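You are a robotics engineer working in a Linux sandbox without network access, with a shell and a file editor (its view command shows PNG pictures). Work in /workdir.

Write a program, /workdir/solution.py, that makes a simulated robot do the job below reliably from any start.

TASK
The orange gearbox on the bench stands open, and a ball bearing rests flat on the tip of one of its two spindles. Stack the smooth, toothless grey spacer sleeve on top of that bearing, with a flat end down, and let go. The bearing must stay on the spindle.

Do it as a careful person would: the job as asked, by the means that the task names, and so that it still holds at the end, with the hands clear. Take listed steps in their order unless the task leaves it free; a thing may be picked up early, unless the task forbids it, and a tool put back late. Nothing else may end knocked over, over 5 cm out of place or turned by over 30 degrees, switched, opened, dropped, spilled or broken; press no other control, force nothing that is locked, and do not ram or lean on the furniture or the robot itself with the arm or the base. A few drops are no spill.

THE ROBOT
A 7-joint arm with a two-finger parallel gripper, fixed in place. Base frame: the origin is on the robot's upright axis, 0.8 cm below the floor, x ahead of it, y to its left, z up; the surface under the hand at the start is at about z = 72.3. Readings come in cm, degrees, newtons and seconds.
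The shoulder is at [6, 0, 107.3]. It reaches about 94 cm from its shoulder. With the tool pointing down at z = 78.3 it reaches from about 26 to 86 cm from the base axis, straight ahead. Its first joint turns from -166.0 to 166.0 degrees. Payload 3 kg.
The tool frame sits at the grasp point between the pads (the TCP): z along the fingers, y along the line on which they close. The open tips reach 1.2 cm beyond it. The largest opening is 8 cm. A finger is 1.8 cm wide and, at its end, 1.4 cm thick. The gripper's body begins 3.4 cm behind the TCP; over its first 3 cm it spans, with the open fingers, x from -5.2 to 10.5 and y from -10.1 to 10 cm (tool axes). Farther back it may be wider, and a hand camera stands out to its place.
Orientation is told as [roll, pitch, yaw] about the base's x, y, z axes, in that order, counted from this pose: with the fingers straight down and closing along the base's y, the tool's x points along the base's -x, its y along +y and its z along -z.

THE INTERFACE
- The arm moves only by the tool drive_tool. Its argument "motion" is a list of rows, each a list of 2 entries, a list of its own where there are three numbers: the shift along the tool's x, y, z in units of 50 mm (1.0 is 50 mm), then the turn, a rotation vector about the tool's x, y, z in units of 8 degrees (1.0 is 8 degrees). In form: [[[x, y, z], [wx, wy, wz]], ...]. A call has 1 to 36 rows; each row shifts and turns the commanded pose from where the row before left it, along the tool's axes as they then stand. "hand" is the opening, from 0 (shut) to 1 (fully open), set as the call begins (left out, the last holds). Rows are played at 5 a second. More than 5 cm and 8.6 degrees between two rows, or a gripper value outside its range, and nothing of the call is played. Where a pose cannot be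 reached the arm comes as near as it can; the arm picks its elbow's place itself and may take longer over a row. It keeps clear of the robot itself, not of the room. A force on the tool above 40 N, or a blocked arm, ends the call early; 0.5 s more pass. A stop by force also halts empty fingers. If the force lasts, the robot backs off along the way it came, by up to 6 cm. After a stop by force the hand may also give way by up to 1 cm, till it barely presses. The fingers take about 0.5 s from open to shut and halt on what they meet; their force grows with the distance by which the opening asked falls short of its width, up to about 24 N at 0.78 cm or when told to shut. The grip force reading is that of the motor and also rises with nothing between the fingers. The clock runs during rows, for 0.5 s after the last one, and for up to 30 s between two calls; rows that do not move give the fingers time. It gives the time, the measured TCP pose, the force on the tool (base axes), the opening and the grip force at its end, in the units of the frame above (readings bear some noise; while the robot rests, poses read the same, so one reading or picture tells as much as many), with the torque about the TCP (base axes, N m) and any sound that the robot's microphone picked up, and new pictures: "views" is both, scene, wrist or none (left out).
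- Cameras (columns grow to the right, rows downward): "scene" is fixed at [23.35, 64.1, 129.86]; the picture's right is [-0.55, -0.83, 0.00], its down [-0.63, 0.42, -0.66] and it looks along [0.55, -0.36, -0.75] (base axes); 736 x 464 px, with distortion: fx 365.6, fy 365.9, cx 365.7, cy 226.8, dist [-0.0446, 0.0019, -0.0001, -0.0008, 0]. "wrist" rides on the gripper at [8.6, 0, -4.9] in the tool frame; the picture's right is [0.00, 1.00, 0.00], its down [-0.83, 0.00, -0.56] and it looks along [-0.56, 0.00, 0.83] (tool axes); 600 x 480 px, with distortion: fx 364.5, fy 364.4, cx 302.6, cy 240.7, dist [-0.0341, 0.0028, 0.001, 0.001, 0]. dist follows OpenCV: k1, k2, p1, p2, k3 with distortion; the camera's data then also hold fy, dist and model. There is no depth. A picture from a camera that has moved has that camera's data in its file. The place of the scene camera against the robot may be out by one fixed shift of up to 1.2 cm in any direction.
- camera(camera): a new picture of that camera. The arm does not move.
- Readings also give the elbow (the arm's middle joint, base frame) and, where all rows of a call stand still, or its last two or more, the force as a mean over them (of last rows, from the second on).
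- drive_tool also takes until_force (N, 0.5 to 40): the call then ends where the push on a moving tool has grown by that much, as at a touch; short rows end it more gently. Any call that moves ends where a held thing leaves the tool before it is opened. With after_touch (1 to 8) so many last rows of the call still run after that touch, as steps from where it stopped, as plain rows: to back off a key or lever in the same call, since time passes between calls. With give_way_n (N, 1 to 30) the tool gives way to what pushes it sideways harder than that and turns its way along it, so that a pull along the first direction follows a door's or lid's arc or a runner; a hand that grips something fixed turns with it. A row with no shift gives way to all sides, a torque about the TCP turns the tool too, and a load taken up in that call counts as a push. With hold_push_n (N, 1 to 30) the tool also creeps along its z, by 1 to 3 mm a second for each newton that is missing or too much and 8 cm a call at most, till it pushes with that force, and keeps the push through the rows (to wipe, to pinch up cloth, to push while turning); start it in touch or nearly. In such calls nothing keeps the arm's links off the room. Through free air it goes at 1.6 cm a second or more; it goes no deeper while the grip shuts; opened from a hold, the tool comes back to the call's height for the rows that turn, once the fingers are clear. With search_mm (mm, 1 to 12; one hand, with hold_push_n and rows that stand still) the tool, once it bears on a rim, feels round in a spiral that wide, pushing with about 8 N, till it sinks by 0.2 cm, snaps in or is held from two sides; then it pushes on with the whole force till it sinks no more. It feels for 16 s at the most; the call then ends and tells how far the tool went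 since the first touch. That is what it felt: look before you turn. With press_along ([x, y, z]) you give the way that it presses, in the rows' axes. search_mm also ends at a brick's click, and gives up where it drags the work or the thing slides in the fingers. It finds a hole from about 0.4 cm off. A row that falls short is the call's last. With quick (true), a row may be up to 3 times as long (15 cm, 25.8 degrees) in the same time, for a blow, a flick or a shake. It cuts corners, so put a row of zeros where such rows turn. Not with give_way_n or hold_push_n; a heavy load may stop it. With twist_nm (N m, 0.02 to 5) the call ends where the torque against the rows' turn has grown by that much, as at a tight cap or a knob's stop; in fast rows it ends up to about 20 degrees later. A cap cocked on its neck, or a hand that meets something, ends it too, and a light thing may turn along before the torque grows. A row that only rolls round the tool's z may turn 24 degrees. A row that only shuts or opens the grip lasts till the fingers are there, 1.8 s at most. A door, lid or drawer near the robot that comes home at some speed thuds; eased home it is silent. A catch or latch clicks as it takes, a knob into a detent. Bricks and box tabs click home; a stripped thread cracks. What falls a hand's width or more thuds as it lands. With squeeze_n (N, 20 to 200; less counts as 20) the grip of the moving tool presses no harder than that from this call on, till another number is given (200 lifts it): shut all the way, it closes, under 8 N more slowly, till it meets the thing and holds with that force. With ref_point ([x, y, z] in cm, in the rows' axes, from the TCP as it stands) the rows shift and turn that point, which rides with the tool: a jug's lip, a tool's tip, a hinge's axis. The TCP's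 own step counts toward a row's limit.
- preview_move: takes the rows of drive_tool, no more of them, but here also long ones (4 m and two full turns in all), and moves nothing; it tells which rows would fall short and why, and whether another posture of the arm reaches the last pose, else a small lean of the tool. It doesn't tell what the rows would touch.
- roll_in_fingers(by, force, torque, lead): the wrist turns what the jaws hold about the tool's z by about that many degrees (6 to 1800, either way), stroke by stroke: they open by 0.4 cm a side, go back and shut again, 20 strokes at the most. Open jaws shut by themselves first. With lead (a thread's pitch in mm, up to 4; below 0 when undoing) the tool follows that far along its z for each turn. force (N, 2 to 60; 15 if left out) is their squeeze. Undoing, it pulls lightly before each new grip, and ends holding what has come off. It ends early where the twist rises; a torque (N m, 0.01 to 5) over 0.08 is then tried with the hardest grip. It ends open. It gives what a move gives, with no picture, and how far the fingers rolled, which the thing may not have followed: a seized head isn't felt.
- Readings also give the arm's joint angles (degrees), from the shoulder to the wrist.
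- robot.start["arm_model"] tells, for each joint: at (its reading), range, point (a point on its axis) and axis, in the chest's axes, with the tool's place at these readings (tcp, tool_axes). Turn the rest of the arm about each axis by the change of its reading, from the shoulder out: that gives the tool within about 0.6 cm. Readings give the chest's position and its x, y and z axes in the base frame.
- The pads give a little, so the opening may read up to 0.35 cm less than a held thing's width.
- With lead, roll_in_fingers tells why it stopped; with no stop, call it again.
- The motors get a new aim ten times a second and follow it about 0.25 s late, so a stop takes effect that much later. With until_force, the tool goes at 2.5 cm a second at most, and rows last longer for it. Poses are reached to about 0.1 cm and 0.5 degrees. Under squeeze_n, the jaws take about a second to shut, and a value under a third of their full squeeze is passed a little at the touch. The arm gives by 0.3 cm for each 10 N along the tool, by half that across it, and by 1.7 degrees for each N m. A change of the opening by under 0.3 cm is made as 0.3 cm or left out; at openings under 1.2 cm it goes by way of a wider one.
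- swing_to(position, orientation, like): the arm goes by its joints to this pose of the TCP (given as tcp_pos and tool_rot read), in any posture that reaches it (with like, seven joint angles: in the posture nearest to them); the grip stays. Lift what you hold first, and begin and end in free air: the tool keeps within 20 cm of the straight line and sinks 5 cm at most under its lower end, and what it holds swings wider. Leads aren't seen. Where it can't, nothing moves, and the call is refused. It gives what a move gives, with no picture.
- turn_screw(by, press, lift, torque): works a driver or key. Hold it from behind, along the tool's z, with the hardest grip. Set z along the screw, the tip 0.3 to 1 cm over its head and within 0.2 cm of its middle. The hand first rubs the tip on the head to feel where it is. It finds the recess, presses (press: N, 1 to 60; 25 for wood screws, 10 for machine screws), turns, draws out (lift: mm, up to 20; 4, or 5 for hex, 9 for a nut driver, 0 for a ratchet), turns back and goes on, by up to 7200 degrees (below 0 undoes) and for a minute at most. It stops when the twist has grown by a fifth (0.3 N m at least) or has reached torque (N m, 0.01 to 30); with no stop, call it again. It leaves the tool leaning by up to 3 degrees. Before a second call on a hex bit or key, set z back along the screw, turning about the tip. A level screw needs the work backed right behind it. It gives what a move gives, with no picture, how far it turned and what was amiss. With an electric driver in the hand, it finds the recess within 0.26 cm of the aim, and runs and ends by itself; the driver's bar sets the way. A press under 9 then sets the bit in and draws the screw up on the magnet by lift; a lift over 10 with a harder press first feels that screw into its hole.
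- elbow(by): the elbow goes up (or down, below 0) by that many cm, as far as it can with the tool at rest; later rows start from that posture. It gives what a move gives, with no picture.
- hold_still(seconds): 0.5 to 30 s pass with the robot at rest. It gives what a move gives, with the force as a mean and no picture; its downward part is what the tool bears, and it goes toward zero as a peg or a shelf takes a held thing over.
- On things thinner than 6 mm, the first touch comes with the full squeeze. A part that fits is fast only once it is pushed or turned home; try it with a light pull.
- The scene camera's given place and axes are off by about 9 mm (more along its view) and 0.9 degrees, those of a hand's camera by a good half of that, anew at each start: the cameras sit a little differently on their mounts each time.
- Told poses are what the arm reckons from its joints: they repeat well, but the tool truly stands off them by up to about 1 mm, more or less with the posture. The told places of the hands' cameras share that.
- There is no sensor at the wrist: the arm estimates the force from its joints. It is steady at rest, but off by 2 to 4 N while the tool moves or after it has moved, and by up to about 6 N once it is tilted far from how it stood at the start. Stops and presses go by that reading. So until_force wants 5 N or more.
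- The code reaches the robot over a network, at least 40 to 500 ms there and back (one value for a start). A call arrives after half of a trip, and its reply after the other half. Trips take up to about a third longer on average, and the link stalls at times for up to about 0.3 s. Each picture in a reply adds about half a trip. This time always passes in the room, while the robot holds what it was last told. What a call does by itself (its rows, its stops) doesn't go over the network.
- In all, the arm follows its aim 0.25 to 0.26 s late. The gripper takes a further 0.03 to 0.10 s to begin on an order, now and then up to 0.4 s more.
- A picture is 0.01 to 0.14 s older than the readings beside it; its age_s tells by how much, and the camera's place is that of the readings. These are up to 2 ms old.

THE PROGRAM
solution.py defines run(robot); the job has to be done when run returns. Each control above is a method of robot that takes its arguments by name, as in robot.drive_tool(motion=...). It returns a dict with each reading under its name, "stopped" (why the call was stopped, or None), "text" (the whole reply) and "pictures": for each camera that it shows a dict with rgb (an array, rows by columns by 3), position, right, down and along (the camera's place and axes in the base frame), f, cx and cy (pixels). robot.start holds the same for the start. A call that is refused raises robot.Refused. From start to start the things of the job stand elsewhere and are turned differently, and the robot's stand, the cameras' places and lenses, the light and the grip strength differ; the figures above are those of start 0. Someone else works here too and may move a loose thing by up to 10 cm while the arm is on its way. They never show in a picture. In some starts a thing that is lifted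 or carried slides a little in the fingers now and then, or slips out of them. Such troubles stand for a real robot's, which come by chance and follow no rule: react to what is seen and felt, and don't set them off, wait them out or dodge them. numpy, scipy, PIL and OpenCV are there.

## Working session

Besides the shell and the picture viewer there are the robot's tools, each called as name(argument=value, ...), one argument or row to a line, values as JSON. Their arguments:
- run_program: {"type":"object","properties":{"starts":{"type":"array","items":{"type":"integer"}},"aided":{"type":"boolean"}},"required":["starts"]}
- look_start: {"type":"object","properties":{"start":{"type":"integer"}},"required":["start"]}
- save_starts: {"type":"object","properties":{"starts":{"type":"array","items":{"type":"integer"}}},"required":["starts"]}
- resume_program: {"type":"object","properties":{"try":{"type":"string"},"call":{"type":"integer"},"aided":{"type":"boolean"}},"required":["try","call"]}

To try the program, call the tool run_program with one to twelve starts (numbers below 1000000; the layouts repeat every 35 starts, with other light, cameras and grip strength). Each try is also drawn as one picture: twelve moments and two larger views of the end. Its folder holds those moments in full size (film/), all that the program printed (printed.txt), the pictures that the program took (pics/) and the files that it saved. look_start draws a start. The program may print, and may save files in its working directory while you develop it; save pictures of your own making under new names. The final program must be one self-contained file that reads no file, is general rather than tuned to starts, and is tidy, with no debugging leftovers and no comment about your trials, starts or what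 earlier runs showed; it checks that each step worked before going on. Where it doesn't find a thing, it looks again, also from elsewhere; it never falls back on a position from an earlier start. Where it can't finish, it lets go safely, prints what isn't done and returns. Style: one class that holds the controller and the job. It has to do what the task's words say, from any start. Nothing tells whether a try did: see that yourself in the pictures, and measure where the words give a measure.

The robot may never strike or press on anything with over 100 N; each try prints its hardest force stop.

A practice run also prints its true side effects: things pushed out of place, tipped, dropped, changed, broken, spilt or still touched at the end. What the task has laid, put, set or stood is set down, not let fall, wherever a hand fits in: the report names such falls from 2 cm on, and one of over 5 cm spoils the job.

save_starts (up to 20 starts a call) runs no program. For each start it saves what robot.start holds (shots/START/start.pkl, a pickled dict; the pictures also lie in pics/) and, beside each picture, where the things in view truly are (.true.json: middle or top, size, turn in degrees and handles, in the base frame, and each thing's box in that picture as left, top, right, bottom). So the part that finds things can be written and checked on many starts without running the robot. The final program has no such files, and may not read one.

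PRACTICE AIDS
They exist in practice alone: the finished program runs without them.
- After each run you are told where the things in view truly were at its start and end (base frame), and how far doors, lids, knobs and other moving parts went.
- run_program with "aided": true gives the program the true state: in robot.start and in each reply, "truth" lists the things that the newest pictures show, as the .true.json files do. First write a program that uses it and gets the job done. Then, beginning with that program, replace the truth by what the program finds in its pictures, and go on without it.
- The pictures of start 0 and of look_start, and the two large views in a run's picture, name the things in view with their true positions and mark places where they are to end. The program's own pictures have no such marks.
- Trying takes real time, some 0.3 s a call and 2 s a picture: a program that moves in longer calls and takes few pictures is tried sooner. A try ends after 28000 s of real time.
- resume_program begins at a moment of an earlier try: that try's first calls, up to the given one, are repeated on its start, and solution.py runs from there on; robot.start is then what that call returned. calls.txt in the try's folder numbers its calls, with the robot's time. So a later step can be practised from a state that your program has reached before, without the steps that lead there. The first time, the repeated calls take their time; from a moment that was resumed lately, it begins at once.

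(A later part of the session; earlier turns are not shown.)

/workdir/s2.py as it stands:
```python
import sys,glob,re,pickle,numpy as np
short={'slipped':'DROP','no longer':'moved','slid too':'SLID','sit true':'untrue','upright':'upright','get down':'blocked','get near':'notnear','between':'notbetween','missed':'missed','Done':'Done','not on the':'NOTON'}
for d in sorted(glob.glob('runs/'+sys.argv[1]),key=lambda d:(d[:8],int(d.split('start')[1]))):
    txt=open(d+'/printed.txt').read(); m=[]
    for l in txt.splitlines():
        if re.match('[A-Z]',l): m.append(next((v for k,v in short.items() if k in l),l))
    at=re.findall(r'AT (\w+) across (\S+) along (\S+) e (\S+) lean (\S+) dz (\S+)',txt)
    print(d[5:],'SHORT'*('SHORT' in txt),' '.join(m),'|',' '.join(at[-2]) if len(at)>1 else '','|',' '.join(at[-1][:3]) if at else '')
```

run_program(
  starts=[112,113,114,115,116,117,118,119,120,121,122,123],
  aided=false,
)

```text
start 112: the program ran to its end; ended at 216 s after 72 calls; force stops 0; side effects: none; picture: runs/029_start112/film.png
truly, at the start (base frame, cm): twenty-two millimetre bearing spacer middle [32.0, 12.3, 73.5], turned -132.0 degrees; ball bearing middle [75.7, 39.9, 79.2], turned -179.0 degrees; new spur gear middle [40.9, 18.9, 73.4], turned -179.0 degrees; reducer pinion middle [42.5, 37.0, 73.7], turned -179.0 degrees; parts tray middle [42.5, 37.0, 73.6], turned -89.0 degrees; twenty-four-tooth timing pulley middle [42.1, 9.0, 73.4], turned -179.0 degrees; shaft coupling middle [42.3, 0.0, 74.4], turned -179.0 degrees
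truly, at the end (base frame, cm): twenty-two millimetre bearing spacer middle [75.7, 39.9, 81.0], turned 96.0 degrees; ball bearing middle [75.7, 39.9, 79.2], turned -179.0 degrees; click wrench middle [80.7, 60.4, 95.8], turned to -0.0 degrees (shut 0.0, open 32.0); reducer pinion middle [42.5, 37.0, 73.7], turned -179.0 degrees; parts tray middle [42.5, 37.0, 73.6], turned -89.0 degrees; reducer cover middle [94.6, 42.1, 74.1], turned -89.0 degrees; new spur gear middle [40.9, 18.9, 73.4], turned -179.0 degrees; thumb screw middle [96.3, 57.8, 73.6], turned 177.0 degrees; sockets drawer middle [40.4, 37.5, 60.8], slid to 0.0 (shut 0.0, open 33.6); wiping cloth middle [94.3, 18.7, 72.5], its own corners [[87.8, 27.1, 72.5], [86.1, 13.1, 72.4], [100.3, 10.5, 72.5], [102.3, 25.0, 72.7]], 100% lying open; twenty-four-tooth timing pulley middle [42.1, 9.0, 73.4], turned -179.0 degrees
truly, parts that move: click wrench turns from 0 (shut) to 32 (open) degrees: -0 at the start, -0 to -0 on the way, -0 at the end; sockets drawer slides from 0 (shut) to 336 (open) mm: 0 at the start, 0 to 0 on the way, 0 at the end; fingers drawer slides from 0 (shut) to 336 (open) mm: 0 at the start, 0 to 0 on the way, 0 at the end; screws drawer slides from 0 (shut) to 336 (open) mm: 0 at the start, 0 to 0 on the way, 0 at the end; flanges drawer slides from 0 (shut) to 336 (open) mm: 0 at the start, 0 to 0 on the way, 0 at the end
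The spacer has slipped out of the fingers; trying again.
The spacer has slipped out of the fingers; trying again.
The spacer has slipped out of the fingers; trying again.
The spacer has slipped out of the fingers; trying again.
Done: the spacer stands on the bearing, and the hand is clear.

start 113: the program ran to its end; ended at 428 s after 162 calls; force stops 0; side effects: none; picture: runs/029_start113/film.png
truly, at the start (base frame, cm): twenty-two millimetre bearing spacer middle [49.9, 32.8, 73.1], turned 34.0 degrees; ball bearing middle [23.7, 75.9, 78.8], turned -90.0 degrees; new spur gear middle [43.8, 49.6, 73.0], turned -90.0 degrees; reducer pinion middle [25.8, 51.6, 73.3], turned -90.0 degrees; parts tray middle [25.8, 51.6, 73.2], turned 0.0 degrees; twenty-four-tooth timing pulley middle [53.8, 50.6, 73.0], turned -90.0 degrees; shaft coupling middle [62.8, 50.5, 74.0], turned -90.0 degrees; sockets drawer middle [25.2, 40.6, 60.4], slid to 0.0 (shut 0.0, open 33.6)
truly, at the end (base frame, cm): twenty-two millimetre bearing spacer middle [23.7, 75.9, 80.6], turned -26.0 degrees; ball bearing middle [23.7, 75.9, 78.8], turned -90.0 degrees; reducer pinion middle [25.8, 51.6, 73.3], turned -90.0 degrees; parts tray middle [25.8, 51.6, 73.2], turned 0.0 degrees; click wrench middle [3.3, 81.4, 95.4], turned to -0.0 degrees (shut 0.0, open 32.0); new spur gear middle [43.8, 49.6, 73.0], turned -90.0 degrees; twenty-four-tooth timing pulley middle [53.8, 50.6, 73.0], turned -90.0 degrees; reducer cover middle [21.9, 94.9, 73.7], turned 0.0 degrees; wiping cloth middle [45.3, 94.0, 72.1], its own corners [[36.8, 87.7, 72.1], [50.7, 85.7, 72.0], [53.6, 99.9, 72.1], [39.1, 102.2, 72.3]], 100% lying open; sockets drawer middle [25.2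, 40.6, 60.4], slid to 0.0 (shut 0.0, open 33.6); shaft coupling middle [62.8, 50.5, 74.0], turned -90.0 degrees
truly, parts that move: sockets drawer slides from 0 (shut) to 336 (open) mm: 0 at the start, 0 to 0 on the way, 0 at the end; click wrench turns from 0 (shut) to 32 (open) degrees: -0 at the start, -0 to -0 on the way, -0 at the end; click wrench setting dial turns from 0 (shut) to 120 (open) degrees: 0 at the start, 0 to 0 on the way, 0 at the end; fingers drawer slides from 0 (shut) to 336 (open) mm: 0 at the start, 0 to 0 on the way, 0 at the end; screws drawer slides from 0 (shut) to 336 (open) mm: 0 at the start, 0 to 0 on the way, 0 at the end; flanges drawer slides from 0 (shut) to 336 (open) mm: 0 at the start, 0 to 0 on the way, 0 at the end; tension carriage slides from -4 (shut) to 4 (open) mm: 0 at the start, 0 to 0 on the way, 0 at the end
The spacer is no longer where it was; trying again.
The spacer has slipped out of the fingers; trying again.
The spacer has slipped out of the fingers; trying again.
The spacer has slipped out of the fingers; trying again.
The spacer has slipped out of the fingers; trying again.
The spacer has slipped out of the fingers; trying again.
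The spacer has slipped out of the fingers; trying again.
The spacer does not sit true on the bearing; trying again.
The spacer has slid too far in the fingers; trying again.
The spacer has slipped out of the fingers; trying again.
The spacer has slipped out of the fingers; trying again.
The fingers could not get down beside the spacer; trying again.
Done: the spacer stands on the bearing, and the hand is clear.

start 114: the program ran to its end; ended at 142 s after 47 calls; force stops 0; side effects: none; picture: runs/029_start114/film.png
truly, at the start (base frame, cm): twenty-two millimetre bearing spacer middle [46.6, 36.9, 71.9], turned 38.0 degrees; ball bearing middle [79.6, 43.7, 77.6], turned 177.0 degrees; reducer pinion middle [60.2, 36.2, 72.1], turned 177.0 degrees; new spur gear middle [57.2, 18.4, 71.8], turned 177.0 degrees; parts tray middle [60.2, 36.2, 72.0], turned -93.0 degrees; twenty-four-tooth timing pulley middle [57.7, 8.3, 71.8], turned 177.0 degrees; sockets drawer middle [44.3, 44.0, 59.2], slid to 0.0 (shut 0.0, open 33.6); shaft coupling middle [57.2, -0.7, 72.8], turned 177.0 degrees
truly, at the end (base frame, cm): twenty-two millimetre bearing spacer middle [79.7, 43.7, 79.4], turned 141.0 degrees; ball bearing middle [79.6, 43.7, 77.6], turned 177.0 degrees; click wrench setting dial middle [87.1, 61.9, 92.4], turned to 0.0 degrees (shut 0.0, open 120.0); reducer pinion middle [60.2, 36.2, 72.1], turned 177.0 degrees; click wrench middle [86.2, 63.8, 94.2], turned to -0.0 degrees (shut 0.0, open 32.0); parts tray middle [60.2, 36.2, 72.0], turned -93.0 degrees; new spur gear middle [57.2, 18.4, 71.8], turned 177.0 degrees; reducer cover middle [98.7, 44.5, 72.5], turned -93.0 degrees; thumb screw middle [101.6, 60.0,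 72.0], turned 173.0 degrees; sockets drawer middle [44.3, 44.0, 59.2], slid to 0.0 (shut 0.0, open 33.6); wiping cloth middle [96.6, 21.2, 70.9], its own corners [[90.8, 30.0, 70.9], [88.0, 16.2, 70.8], [102.0, 12.6, 70.9], [105.0, 26.9, 71.1]], 100% lying open; twenty-four-tooth timing pulley middle [57.7, 8.3, 71.8], turned 177.0 degrees
truly, parts that move: sockets drawer slides from 0 (shut) to 336 (open) mm: 0 at the start, 0 to 0 on the way, 0 at the end; click wrench setting dial turns from 0 (shut) to 120 (open) degrees: 0 at the start, 0 to 0 on the way, 0 at the end; click wrench turns from 0 (shut) to 32 (open) degrees: -0 at the start, -0 to -0 on the way, -0 at the end; belt pluck button slides from 0 (shut) to 4 (open) mm: -0 at the start, -0 to -0 on the way, -0 at the end; tension carriage slides from -4 (shut) to 4 (open) mm: 0 at the start, 0 to 0 on the way, 0 at the end; fingers drawer slides from 0 (shut) to 336 (open) mm: 0 at the start, 0 to 0 on the way, 0 at the end
The spacer is no longer where it was; trying again.
The spacer has slipped out of the fingers; trying again.
Done: the spacer stands on the bearing, and the hand is clear.

start 115: the program ran to its end; ended at 273 s after 87 calls; force stops 0; side effects: none; picture: runs/029_start115/film.png
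truly, at the start (base frame, cm): twenty-two millimetre bearing spacer middle [42.7, 56.7, 73.3], turned -86.0 degrees; ball bearing middle [78.1, 44.2, 79.0], turned -176.0 degrees; shaft coupling middle [59.6, 21.5, 74.2], turned -176.0 degrees; twenty-four-tooth timing pulley middle [59.0, 30.5, 73.2], turned -176.0 degrees; gripper finger middle [60.1, -9.4, 74.0], turned -85.0 degrees; gripper finger middle [65.3, -9.0, 74.0], turned -86.0 degrees; new spur gear middle [57.3, 40.4, 73.2], turned -176.0 degrees; belt pluck button middle [79.3, 4.0, 74.4], slid to -0.0 (shut 0.0, open 0.4)
truly, at the end (base frame, cm): twenty-two millimetre bearing spacer middle [78.2, 44.2, 80.8], turned 60.0 degrees; ball bearing middle [78.1, 44.2, 79.0], turned -176.0 degrees; click wrench setting dial middle [83.4, 63.2, 93.8], turned to 0.0 degrees (shut 0.0, open 120.0); new spur gear middle [57.3, 40.4, 73.2], turned -176.0 degrees; click wrench middle [82.3, 64.9, 95.6], turned to -0.0 degrees (shut 0.0, open 32.0); reducer pinion middle [58.1, 58.5, 73.5], turned -176.0 degrees; parts tray middle [58.1, 58.5, 73.5], turned -86.0 degrees; twenty-four-tooth timing pulley middle [59.0, 30.5, 73.2], turned -176.0 degrees; shaft coupling middle [59.6, 21.5, 74.2], turned -176.0 degrees; reducer cover middle [97.0, 47.3, 74.0], turned -86.0 degrees; thumb screw middle [98.0, 63.0, 73.4], turned 180.0 degrees; sockets drawer middle [43.0, 40.2, 60.6], slid to 0.0 (shut 0.0, open 33.6); wiping cloth middle [97.7, 23.9, 72.3], its own corners [[90.8, 31.9, 72.3], [89.7, 17.9, 72.2], [104.1, 16.0, 72.3], [105.4, 30.6, 72.5]], 100% lying open
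truly, parts that move: belt pluck button slides from 0 (shut) to 4 (open) mm: -0 at the start, -0 to -0 on the way, -0 at the end; click wrench setting dial turns from 0 (shut) to 120 (open) degrees: 0 at the start, 0 to 0 on the way, 0 at the end; click wrench turns from 0 (shut) to 32 (open) degrees: -0 at the start, -0 to -0 on the way, -0 at the end; sockets drawer slides from 0 (shut) to 336 (open) mm: 0 at the start, 0 to 0 on the way, 0 at the end; fingers drawer slides from 0 (shut) to 336 (open) mm: 0 at the start, 0 to 0 on the way, 0 at the end; tension carriage slides from -4 (shut) to 4 (open) mm: 0 at the start, 0 to 0 on the way, 0 at the end
The spacer has slipped out of the fingers; trying again.
The spacer has to be set upright first; trying again.
The spacer has slipped out of the fingers; trying again.
The spacer has slipped out of the fingers; trying again.
The spacer has slipped out of the fingers; trying again.
Done: the spacer stands on the bearing, and the hand is clear.

start 116: the program ran to its end; ended at 81 s after 23 calls; force stops 0; side effects: none; picture: runs/029_start116/film.png
truly, at the start (base frame, cm): twenty-two millimetre bearing spacer middle [40.6, 30.0, 73.4], turned -113.0 degrees; ball bearing middle [74.5, 39.7, 79.1], turned 178.0 degrees
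truly, at the end (base frame, cm): twenty-two millimetre bearing spacer middle [74.5, 39.7, 80.9], turned -5.0 degrees; ball bearing middle [74.5, 39.7, 79.1], turned 178.0 degrees; new spur gear middle [53.4, 36.3, 73.3], turned 178.0 degrees; reducer pinion middle [55.9, 54.2, 73.6], turned 178.0 degrees; parts tray middle [55.9, 54.2, 73.6], turned -92.0 degrees; twenty-four-tooth timing pulley middle [54.1, 26.2, 73.3], turned 178.0 degrees; shaft coupling middle [53.9, 17.2, 74.3], turned 178.0 degrees; reducer cover middle [93.6, 41.0, 74.1], turned -92.0 degrees; sockets drawer middle [39.2, 39.2, 60.7], slid to 0.0 (shut 0.0, open 33.6); wiping cloth middle [92.0, 17.7, 72.4], its own corners [[86.0, 26.3, 72.4], [83.5, 12.5, 72.3], [97.6, 9.2, 72.4], [100.3, 23.6, 72.6]], 100% lying open
truly, parts that move: belt pluck button slides from 0 (shut) to 4 (open) mm: -0 at the start, -0 to -0 on the way, -0 at the end; click wrench turns from 0 (shut) to 32 (open) degrees: -0 at the start, -0 to -0 on the way, -0 at the end; sockets drawer slides from 0 (shut) to 336 (open) mm: 0 at the start, 0 to 0 on the way, 0 at the end
Done: the spacer stands on the bearing, and the hand is clear.

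start 117: the program ran to its end; ended at 101 s after 33 calls; force stops 0; side effects: none; picture: runs/029_start117/film.png
truly, at the start (base frame, cm): twenty-two millimetre bearing spacer middle [30.7, 50.0, 71.8], turned 46.0 degrees; ball bearing middle [73.7, 24.5, 77.5], turned 175.0 degrees; shaft coupling middle [52.1, 6.9, 72.7], turned 175.0 degrees; twenty-four-tooth timing pulley middle [52.9, 15.8, 71.7], turned 175.0 degrees; new spur gear middle [52.8, 25.9, 71.7], turned 175.0 degrees
truly, at the end (base frame, cm): twenty-two millimetre bearing spacer middle [73.7, 24.5, 79.3], turned 129.0 degrees; ball bearing middle [73.7, 24.5, 77.5], turned 175.0 degrees; click wrench setting dial middle [81.9, 42.4, 92.4], turned to 0.0 degrees (shut 0.0, open 120.0); click wrench middle [81.0, 44.3, 94.1], turned to -0.0 degrees (shut 0.0, open 32.0); new spur gear middle [52.8, 25.9, 71.7], turned 175.0 degrees; twenty-four-tooth timing pulley middle [52.9, 15.8, 71.7], turned 175.0 degrees; reducer pinion middle [56.4, 43.6, 72.0], turned 175.0 degrees; parts tray middle [56.4, 43.6, 72.0], turned -95.0 degrees; shaft coupling middle [52.1, 6.9, 72.7], turned 175.0 degrees; reducer cover middle [92.8, 24.6, 72.5], turned -95.0 degrees; thumb screw middle [96.3, 40.0, 72.0], turned 171.0 degrees; sockets drawer middle [38.4, 26.1, 59.1], slid to 0.0 (shut 0.0, open 33.6); wiping cloth middle [89.8, 1.4, 70.8], its own corners [[84.4, 10.4, 70.8], [81.1, -3.3, 70.7], [94.9, -7.4, 70.8], [98.5, 6.8, 71.0]], 100% lying open
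truly, parts that move: belt pluck button slides from 0 (shut) to 4 (open) mm: -0 at the start, -0 to -0 on the way, -0 at the end; click wrench setting dial turns from 0 (shut) to 120 (open) degrees: 0 at the start, 0 to 0 on the way, 0 at the end; click wrench turns from 0 (shut) to 32 (open) degrees: -0 at the start, -0 to -0 on the way, -0 at the end; sockets drawer slides from 0 (shut) to 336 (open) mm: 0 at the start, 0 to 0 on the way, 0 at the end; fingers drawer slides from 0 (shut) to 336 (open) mm: 0 at the start, 0 to 0 on the way, 0 at the end
The spacer is no longer where it was; trying again.
Done: the spacer stands on the bearing, and the hand is clear.

start 118: the program ran to its end; ended at 88 s after 25 calls; force stops 0; side effects: none; picture: runs/029_start118/film.png
truly, at the start (base frame, cm): twenty-two millimetre bearing spacer middle [36.4, 12.5, 71.9], turned -110.0 degrees; ball bearing middle [78.7, 31.0, 77.5], turned 179.0 degrees; new spur gear middle [57.4, 5.7, 71.7], turned 179.0 degrees; twenty-four-tooth timing pulley middle [58.3, -4.3, 71.7], turned 179.0 degrees; reducer pinion middle [59.6, 23.7, 72.0], turned 179.0 degrees; parts tray middle [59.6, 23.7, 72.0], turned -91.0 degrees; shaft coupling middle [58.2, -13.3, 72.7], turned 179.0 degrees; belt pluck button middle [76.8, -9.2, 73.0], slid to -0.0 (shut 0.0, open 0.4); gripper finger middle [56.5, -21.0, 72.5], turned -89.0 degrees; gripper finger middle [61.8, -21.0, 72.5], turned -91.0 degrees
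truly, at the end (base frame, cm): twenty-two millimetre bearing spacer middle [78.7, 30.9, 79.4], turned 43.0 degrees; ball bearing middle [78.7, 31.0, 77.5], turned 179.0 degrees; click wrench setting dial middle [85.4, 49.5, 92.4], turned to 0.0 degrees (shut 0.0, open 120.0); click wrench middle [84.4, 51.3, 94.1], turned to -0.0 degrees (shut 0.0, open 32.0); reducer pinion middle [59.6, 23.7, 72.0], turned 179.0 degrees; parts tray middle [59.6, 23.7, 72.0], turned -91.0 degrees; new spur gear middle [57.4, 5.7, 71.7], turned 179.0 degrees; reducer cover middle [97.7, 32.6, 72.5], turned -91.0 degrees; thumb screw middle [99.9, 48.2, 72.0], turned 176.0 degrees; sockets drawer middle [43.3, 29.7, 59.2], slid to 0.0 (shut 0.0, open 33.6); wiping cloth middle [96.6, 9.2, 70.8], its own corners [[90.4, 17.8, 70.8], [88.2, 3.9, 70.7], [102.4, 0.8, 70.8], [104.8, 15.3, 71.0]], 100% lying open; twenty-four-tooth timing pulley middle [58.3, -4.3, 71.7], turned 179.0 degrees; thumb screw middle [100.5, 55.7, 72.0], turned -178.0 degrees
truly, parts that move: belt pluck button slides from 0 (shut) to 4 (open) mm: -0 at the start, -0 to -0 on the way, -0 at the end; click wrench setting dial turns from 0 (shut) to 120 (open) degrees: 0 at the start, 0 to 0 on the way, 0 at the end; click wrench turns from 0 (shut) to 32 (open) degrees: -0 at the start, -0 to -0 on the way, -0 at the end; sockets drawer slides from 0 (shut) to 336 (open) mm: 0 at the start, 0 to 0 on the way, 0 at the end; fingers drawer slides from 0 (shut) to 336 (open) mm: 0 at the start, 0 to 0 on the way, 0 at the end; screws drawer slides from 0 (shut) to 336 (open) mm: 0 at the start, 0 to 0 on the way, 0 at the end
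Done: the spacer stands on the bearing, and the hand is clear.

start 119: the program ran to its end; ended at 102 s after 31 calls; force stops 0; side effects: none; picture: runs/029_start119/film.png
truly, at the start (base frame, cm): twenty-two millimetre bearing spacer middle [27.3, 47.2, 71.9], turned -156.0 degrees; ball bearing middle [67.6, 55.0, 77.6], turned -174.0 degrees
truly, at the end (base frame, cm): twenty-two millimetre bearing spacer middle [67.6, 55.0, 79.4], turned -57.0 degrees; ball bearing middle [67.6, 55.0, 77.6], turned -174.0 degrees; reducer pinion middle [53.3, 51.2, 72.1], turned -174.0 degrees; parts tray middle [53.3, 51.2, 72.0], turned -84.0 degrees; new spur gear middle [53.2, 33.1, 71.8], turned -174.0 degrees; twenty-four-tooth timing pulley middle [55.2, 23.3, 71.8], turned -174.0 degrees; reducer cover middle [86.3, 58.7, 72.5], turned -84.0 degrees; wiping cloth middle [87.9, 35.4, 70.9], its own corners [[80.7, 43.2, 70.9], [80.2, 29.1, 70.8], [94.6, 27.7, 70.9], [95.3, 42.4, 71.0]], 100% lying open; shaft coupling middle [56.2, 14.3, 72.8], turned -174.0 degrees
truly, parts that move: belt pluck button slides from 0 (shut) to 4 (open) mm: -0 at the start, -0 to -0 on the way, -0 at the end; click wrench turns from 0 (shut) to 32 (open) degrees: -0 at the start, -0 to -0 on the way, -0 at the end; sockets drawer slides from 0 (shut) to 336 (open) mm: 0 at the start, 0 to 0 on the way, 0 at the end
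The spacer is no longer where it was; trying again.
Done: the spacer stands on the bearing, and the hand is clear.

start 120: the program ran to its end; ended at 77 s after 23 calls; force stops 0; side effects: none; picture: runs/029_start120/film.png
truly, at the start (base frame, cm): twenty-two millimetre bearing spacer middle [68.7, 14.0, 73.1], turned -48.0 degrees; ball bearing middle [82.2, 25.3, 78.8], turned 176.0 degrees; new spur gear middle [60.8, 19.5, 73.0], turned 176.0 degrees; twenty-four-tooth timing pulley middle [61.1, 9.4, 73.0], turned 176.0 degrees; shaft coupling middle [60.5, 0.4, 74.0], turned 176.0 degrees; reducer pinion middle [64.0, 37.3, 73.3], turned 176.0 degrees; parts tray middle [64.0, 37.3, 73.2], turned -94.0 degrees
truly, at the end (base frame, cm): twenty-two millimetre bearing spacer middle [82.3, 25.3, 80.6], turned 16.0 degrees; ball bearing middle [82.2, 25.3, 78.8], turned 176.0 degrees; click wrench setting dial middle [90.0, 43.4, 93.6], turned to 0.0 degrees (shut 0.0, open 120.0); click wrench middle [89.1, 45.3, 95.3], turned to -0.0 degrees (shut 0.0, open 32.0); reducer pinion middle [64.0, 37.3, 73.3], turned 176.0 degrees; parts tray middle [64.0, 37.3, 73.2], turned -94.0 degrees; new spur gear middle [60.8, 19.5, 73.0], turned 176.0 degrees; twenty-four-tooth timing pulley middle [61.1, 9.4, 73.0], turned 176.0 degrees; shaft coupling middle [60.5, 0.4, 74.0], turned 176.0 degrees; reducer cover middle [101.3, 25.8, 73.7], turned -94.0 degrees; thumb screw middle [104.4, 41.3, 73.2], turned 172.0 degrees; wiping cloth middle [98.8, 2.6, 72.1], its own corners [[93.2, 11.5, 72.1], [90.2, -2.3, 72.0], [104.2, -6.1, 72.1], [107.4, 8.2, 72.2]], 100% lying open
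truly, parts that move: click wrench setting dial turns from 0 (shut) to 120 (open) degrees: 0 at the start, 0 to 0 on the way, 0 at the end; click wrench turns from 0 (shut) to 32 (open) degrees: -0 at the start, -0 to -0 on the way, -0 at the end
Done: the spacer stands on the bearing, and the hand is clear.

start 121: the program ran to its end; ended at 114 s after 33 calls; force stops 0; side effects: none; picture: runs/029_start121/film.png
truly, at the start (base frame, cm): twenty-two millimetre bearing spacer middle [32.9, 26.7, 72.4], turned -76.0 degrees; ball bearing middle [73.4, 30.5, 78.1], turned -179.0 degrees; shaft coupling middle [53.9, 9.4, 73.3], turned -179.0 degrees; twenty-four-tooth timing pulley middle [53.7, 18.4, 72.3], turned -179.0 degrees; new spur gear middle [52.5, 28.4, 72.3], turned -179.0 degrees
truly, at the end (base frame, cm): twenty-two millimetre bearing spacer middle [73.4, 30.5, 79.9], turned 27.0 degrees; ball bearing middle [73.4, 30.5, 78.1], turned -179.0 degrees; click wrench setting dial middle [79.5, 49.2, 92.9], turned to 0.0 degrees (shut 0.0, open 120.0); click wrench middle [78.5, 51.1, 94.7], turned to -0.0 degrees (shut 0.0, open 32.0); new spur gear middle [52.5, 28.4, 72.3], turned -179.0 degrees; reducer pinion middle [54.1, 46.4, 72.6], turned -179.0 degrees; parts tray middle [54.1, 46.4, 72.5], turned -89.0 degrees; twenty-four-tooth timing pulley middle [53.7, 18.4, 72.3], turned -179.0 degrees; shaft coupling middle [53.9, 9.4, 73.3], turned -179.0 degrees; reducer cover middle [92.4, 32.7, 73.0], turned -89.0 degrees; thumb screw middle [94.1, 48.4, 72.5], turned 177.0 degrees; wiping cloth middle [92.0, 9.4, 71.4], its own corners [[85.5, 17.7, 71.4], [83.8, 3.7, 71.3], [98.0, 1.2, 71.4], [100.0, 15.7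, 71.6]], 100% lying open
truly, parts that move: click wrench setting dial turns from 0 (shut) to 120 (open) degrees: 0 at the start, 0 to 0 on the way, 0 at the end; click wrench turns from 0 (shut) to 32 (open) degrees: -0 at the start, -0 to -0 on the way, -0 at the end; belt pluck button slides from 0 (shut) to 4 (open) mm: -0 at the start, -0 to -0 on the way, -0 at the end
The spacer is no longer where it was; trying again.
Done: the spacer stands on the bearing, and the hand is clear.

start 122: the program ran to its end; ended at 87 s after 25 calls; force stops 0; side effects: none; picture: runs/029_start122/film.png
truly, at the start (base frame, cm): twenty-two millimetre bearing spacer middle [29.2, 66.2, 71.8], turned 77.0 degrees; ball bearing middle [68.1, 41.6, 77.5], turned -175.0 degrees; new spur gear middle [47.3, 38.1, 71.7], turned -175.0 degrees; twenty-four-tooth timing pulley middle [49.3, 28.2, 71.7], turned -175.0 degrees; shaft coupling middle [50.1, 19.3, 72.7], turned -175.0 degrees; reducer pinion middle [47.7, 56.2, 72.0], turned -175.0 degrees; parts tray middle [47.7, 56.2, 72.0], turned -85.0 degrees
truly, at the end (base frame, cm): twenty-two millimetre bearing spacer middle [68.2, 41.6, 79.3], turned 21.0 degrees; ball bearing middle [68.1, 41.6, 77.5], turned -175.0 degrees; new spur gear middle [47.3, 38.1, 71.7], turned -175.0 degrees; click wrench middle [71.7, 62.5, 94.1], turned to -0.0 degrees (shut 0.0, open 32.0); twenty-four-tooth timing pulley middle [49.3, 28.2, 71.7], turned -175.0 degrees; reducer pinion middle [47.7, 56.2, 72.0], turned -175.0 degrees; parts tray middle [47.7, 56.2, 72.0], turned -85.0 degrees; shaft coupling middle [50.1, 19.3, 72.7], turned -175.0 degrees; reducer cover middle [86.9, 45.2, 72.5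], turned -85.0 degrees; thumb screw middle [87.4, 61.0, 72.0], turned -179.0 degrees; sockets drawer middle [33.1, 36.8, 59.1], slid to 0.0 (shut 0.0, open 33.6); wiping cloth middle [88.1, 21.9, 70.8], its own corners [[81.1, 29.7, 70.8], [80.4, 15.7, 70.7], [94.8, 14.1, 70.8], [95.7, 28.7, 71.0]], 100% lying open
truly, parts that move: belt pluck button slides from 0 (shut) to 4 (open) mm: -0 at the start, -0 to -0 on the way, -0 at the end; click wrench setting dial turns from 0 (shut) to 120 (open) degrees: 0 at the start, 0 to 0 on the way, 0 at the end; click wrench turns from 0 (shut) to 32 (open) degrees: -0 at the start, -0 to -0 on the way, -0 at the end; sockets drawer slides from 0 (shut) to 336 (open) mm: 0 at the start, 0 to 0 on the way, 0 at the end; fingers drawer slides from 0 (shut) to 336 (open) mm: 0 at the start, 0 to 0 on the way, 0 at the end
Done: the spacer stands on the bearing, and the hand is clear.

start 123: the program ran to its end; ended at 98 s after 32 calls; force stops 0; side effects: none; picture: runs/029_start123/film.png
truly, at the start (base frame, cm): twenty-two millimetre bearing spacer middle [35.7, 22.6, 71.9], turned 26.0 degrees; ball bearing middle [76.1, 34.1, 77.6], turned 176.0 degrees; new spur gear middle [55.1, 34.0, 71.8], turned 176.0 degrees; twenty-four-tooth timing pulley middle [55.5, 24.0, 71.8], turned 176.0 degrees; shaft coupling middle [54.9, 15.0, 72.8], turned 176.0 degrees; reducer pinion middle [58.2, 51.9, 72.1], turned 176.0 degrees; parts tray middle [58.2, 51.9, 72.0], turned -94.0 degrees
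truly, at the end (base frame, cm): twenty-two millimetre bearing spacer middle [76.2, 34.2, 79.4], turned 130.0 degrees; ball bearing middle [76.1, 34.1, 77.6], turned 176.0 degrees; new spur gear middle [55.1, 34.0, 71.8], turned 176.0 degrees; click wrench setting dial middle [83.7, 52.3, 92.4], turned to 0.0 degrees (shut 0.0, open 120.0); click wrench middle [82.9, 54.2, 94.1], turned to -0.0 degrees (shut 0.0, open 32.0); twenty-four-tooth timing pulley middle [55.5, 24.0, 71.8], turned 176.0 degrees; reducer pinion middle [58.2, 51.9, 72.1], turned 176.0 degrees; parts tray middle [58.2, 51.9, 72.0], turned -94.0 degrees; shaft coupling middle [54.9, 15.0, 72.8], turned 176.0 degrees; reducer cover middle [95.2, 34.8, 72.5], turned -94.0 degrees; sockets drawer middle [40.8, 34.7, 59.2], slid to 0.0 (shut 0.0, open 33.6); thumb screw middle [98.2, 50.3, 72.0], turned 173.0 degrees; wiping cloth middle [92.9, 11.5, 70.8], its own corners [[87.2, 20.4, 70.8], [84.3, 6.6, 70.8], [98.3, 2.9, 70.8], [101.4, 17.1, 71.0]], 100% lying open
truly, parts that move: click wrench setting dial turns from 0 (shut) to 120 (open) degrees: 0 at the start, 0 to 0 on the way, 0 at the end; click wrench turns from 0 (shut) to 32 (open) degrees: -0 at the start, -0 to -0 on the way, -0 at the end; sockets drawer slides from 0 (shut) to 336 (open) mm: 0 at the start, 0 to 0 on the way, 0 at the end; fingers drawer slides from 0 (shut) to 336 (open) mm: 0 at the start, 0 to 0 on the way, 0 at the end
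The spacer is no longer where it was; trying again.
Done: the spacer stands on the bearing, and the hand is clear.
```

View /workdir/runs/029_start113/film.png

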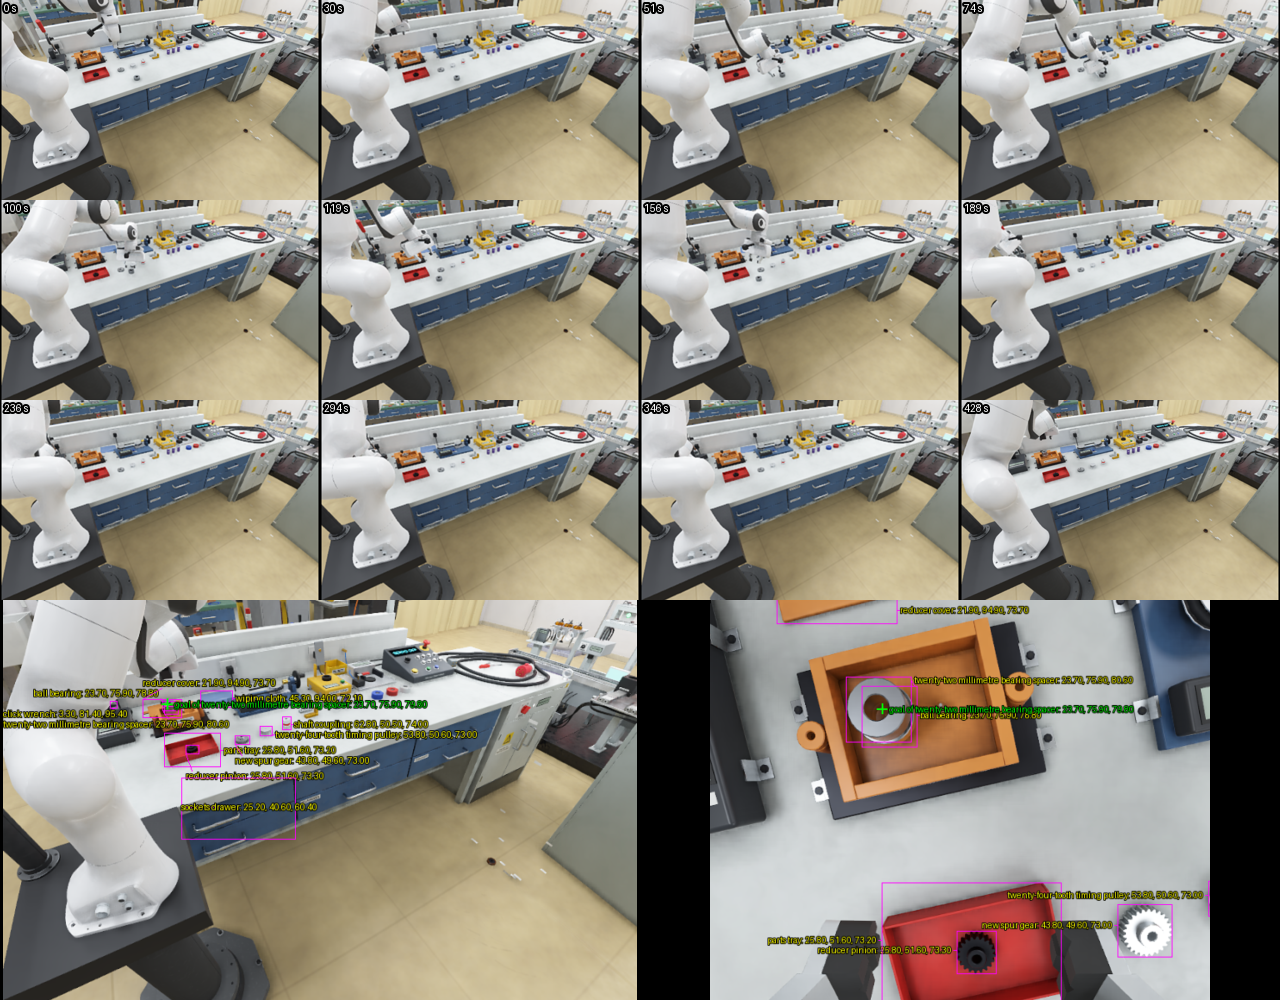

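```bash
cd /workdir; cp solution.py v029.py; python3 s2.py '029*'; cat drops.py; python3 drops.py | tail -30
```

```text
029_start112  DROP DROP DROP DROP Done |  | 
029_start113  moved DROP DROP DROP DROP DROP DROP untrue SLID DROP DROP blocked Done |  | 
029_start114  moved DROP Done |  | 
029_start115  DROP upright DROP DROP DROP Done |  | 
029_start116  Done |  | 
029_start117  moved Done |  | 
029_start118  Done |  | 
029_start119  moved Done |  | 
029_start120  Done |  | 
029_start121  moved Done |  | 
029_start122  Done |  | 
029_start123  moved Done |  | 
import pickle,sys,glob
from final import *
for p in sorted(glob.glob('runs/'+sys.argv[1]+'/log.pkl')):
    L=pickle.load(open(p,'rb'))
    for k,l in enumerate(L):
        if 'left the tool' in (l.get('stopped') or '') and l.get('B') is not None:
            t=next((t for m in L[k+2:] for t in m.get('truth',[]) if 'spacer' in t['name']),None)
            pol=to_polar(np.r_[l['tcp_pos'],l['tool_rot']])
            print(p[5:-8],'h %.1f tilt %.0f turn %.0f r %.0f toB %.0f'%(pol[2]-l['B'][2]+7.5,pol[4],pol[5],pol[0],apart(np.array(l['tcp_pos']),l['B'])),t and (t['tilt'],round(float(apart(np.array(t['centre']),np.array(l['tcp_pos']))),1)))Traceback (most recent call last):
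  File "/workdir/drops.py", line 3, in <module>
    for p in sorted(glob.glob('runs/'+sys.argv[1]+'/log.pkl')):
                                      ~~~~~~~~^^^
IndexError: list index out of range
```

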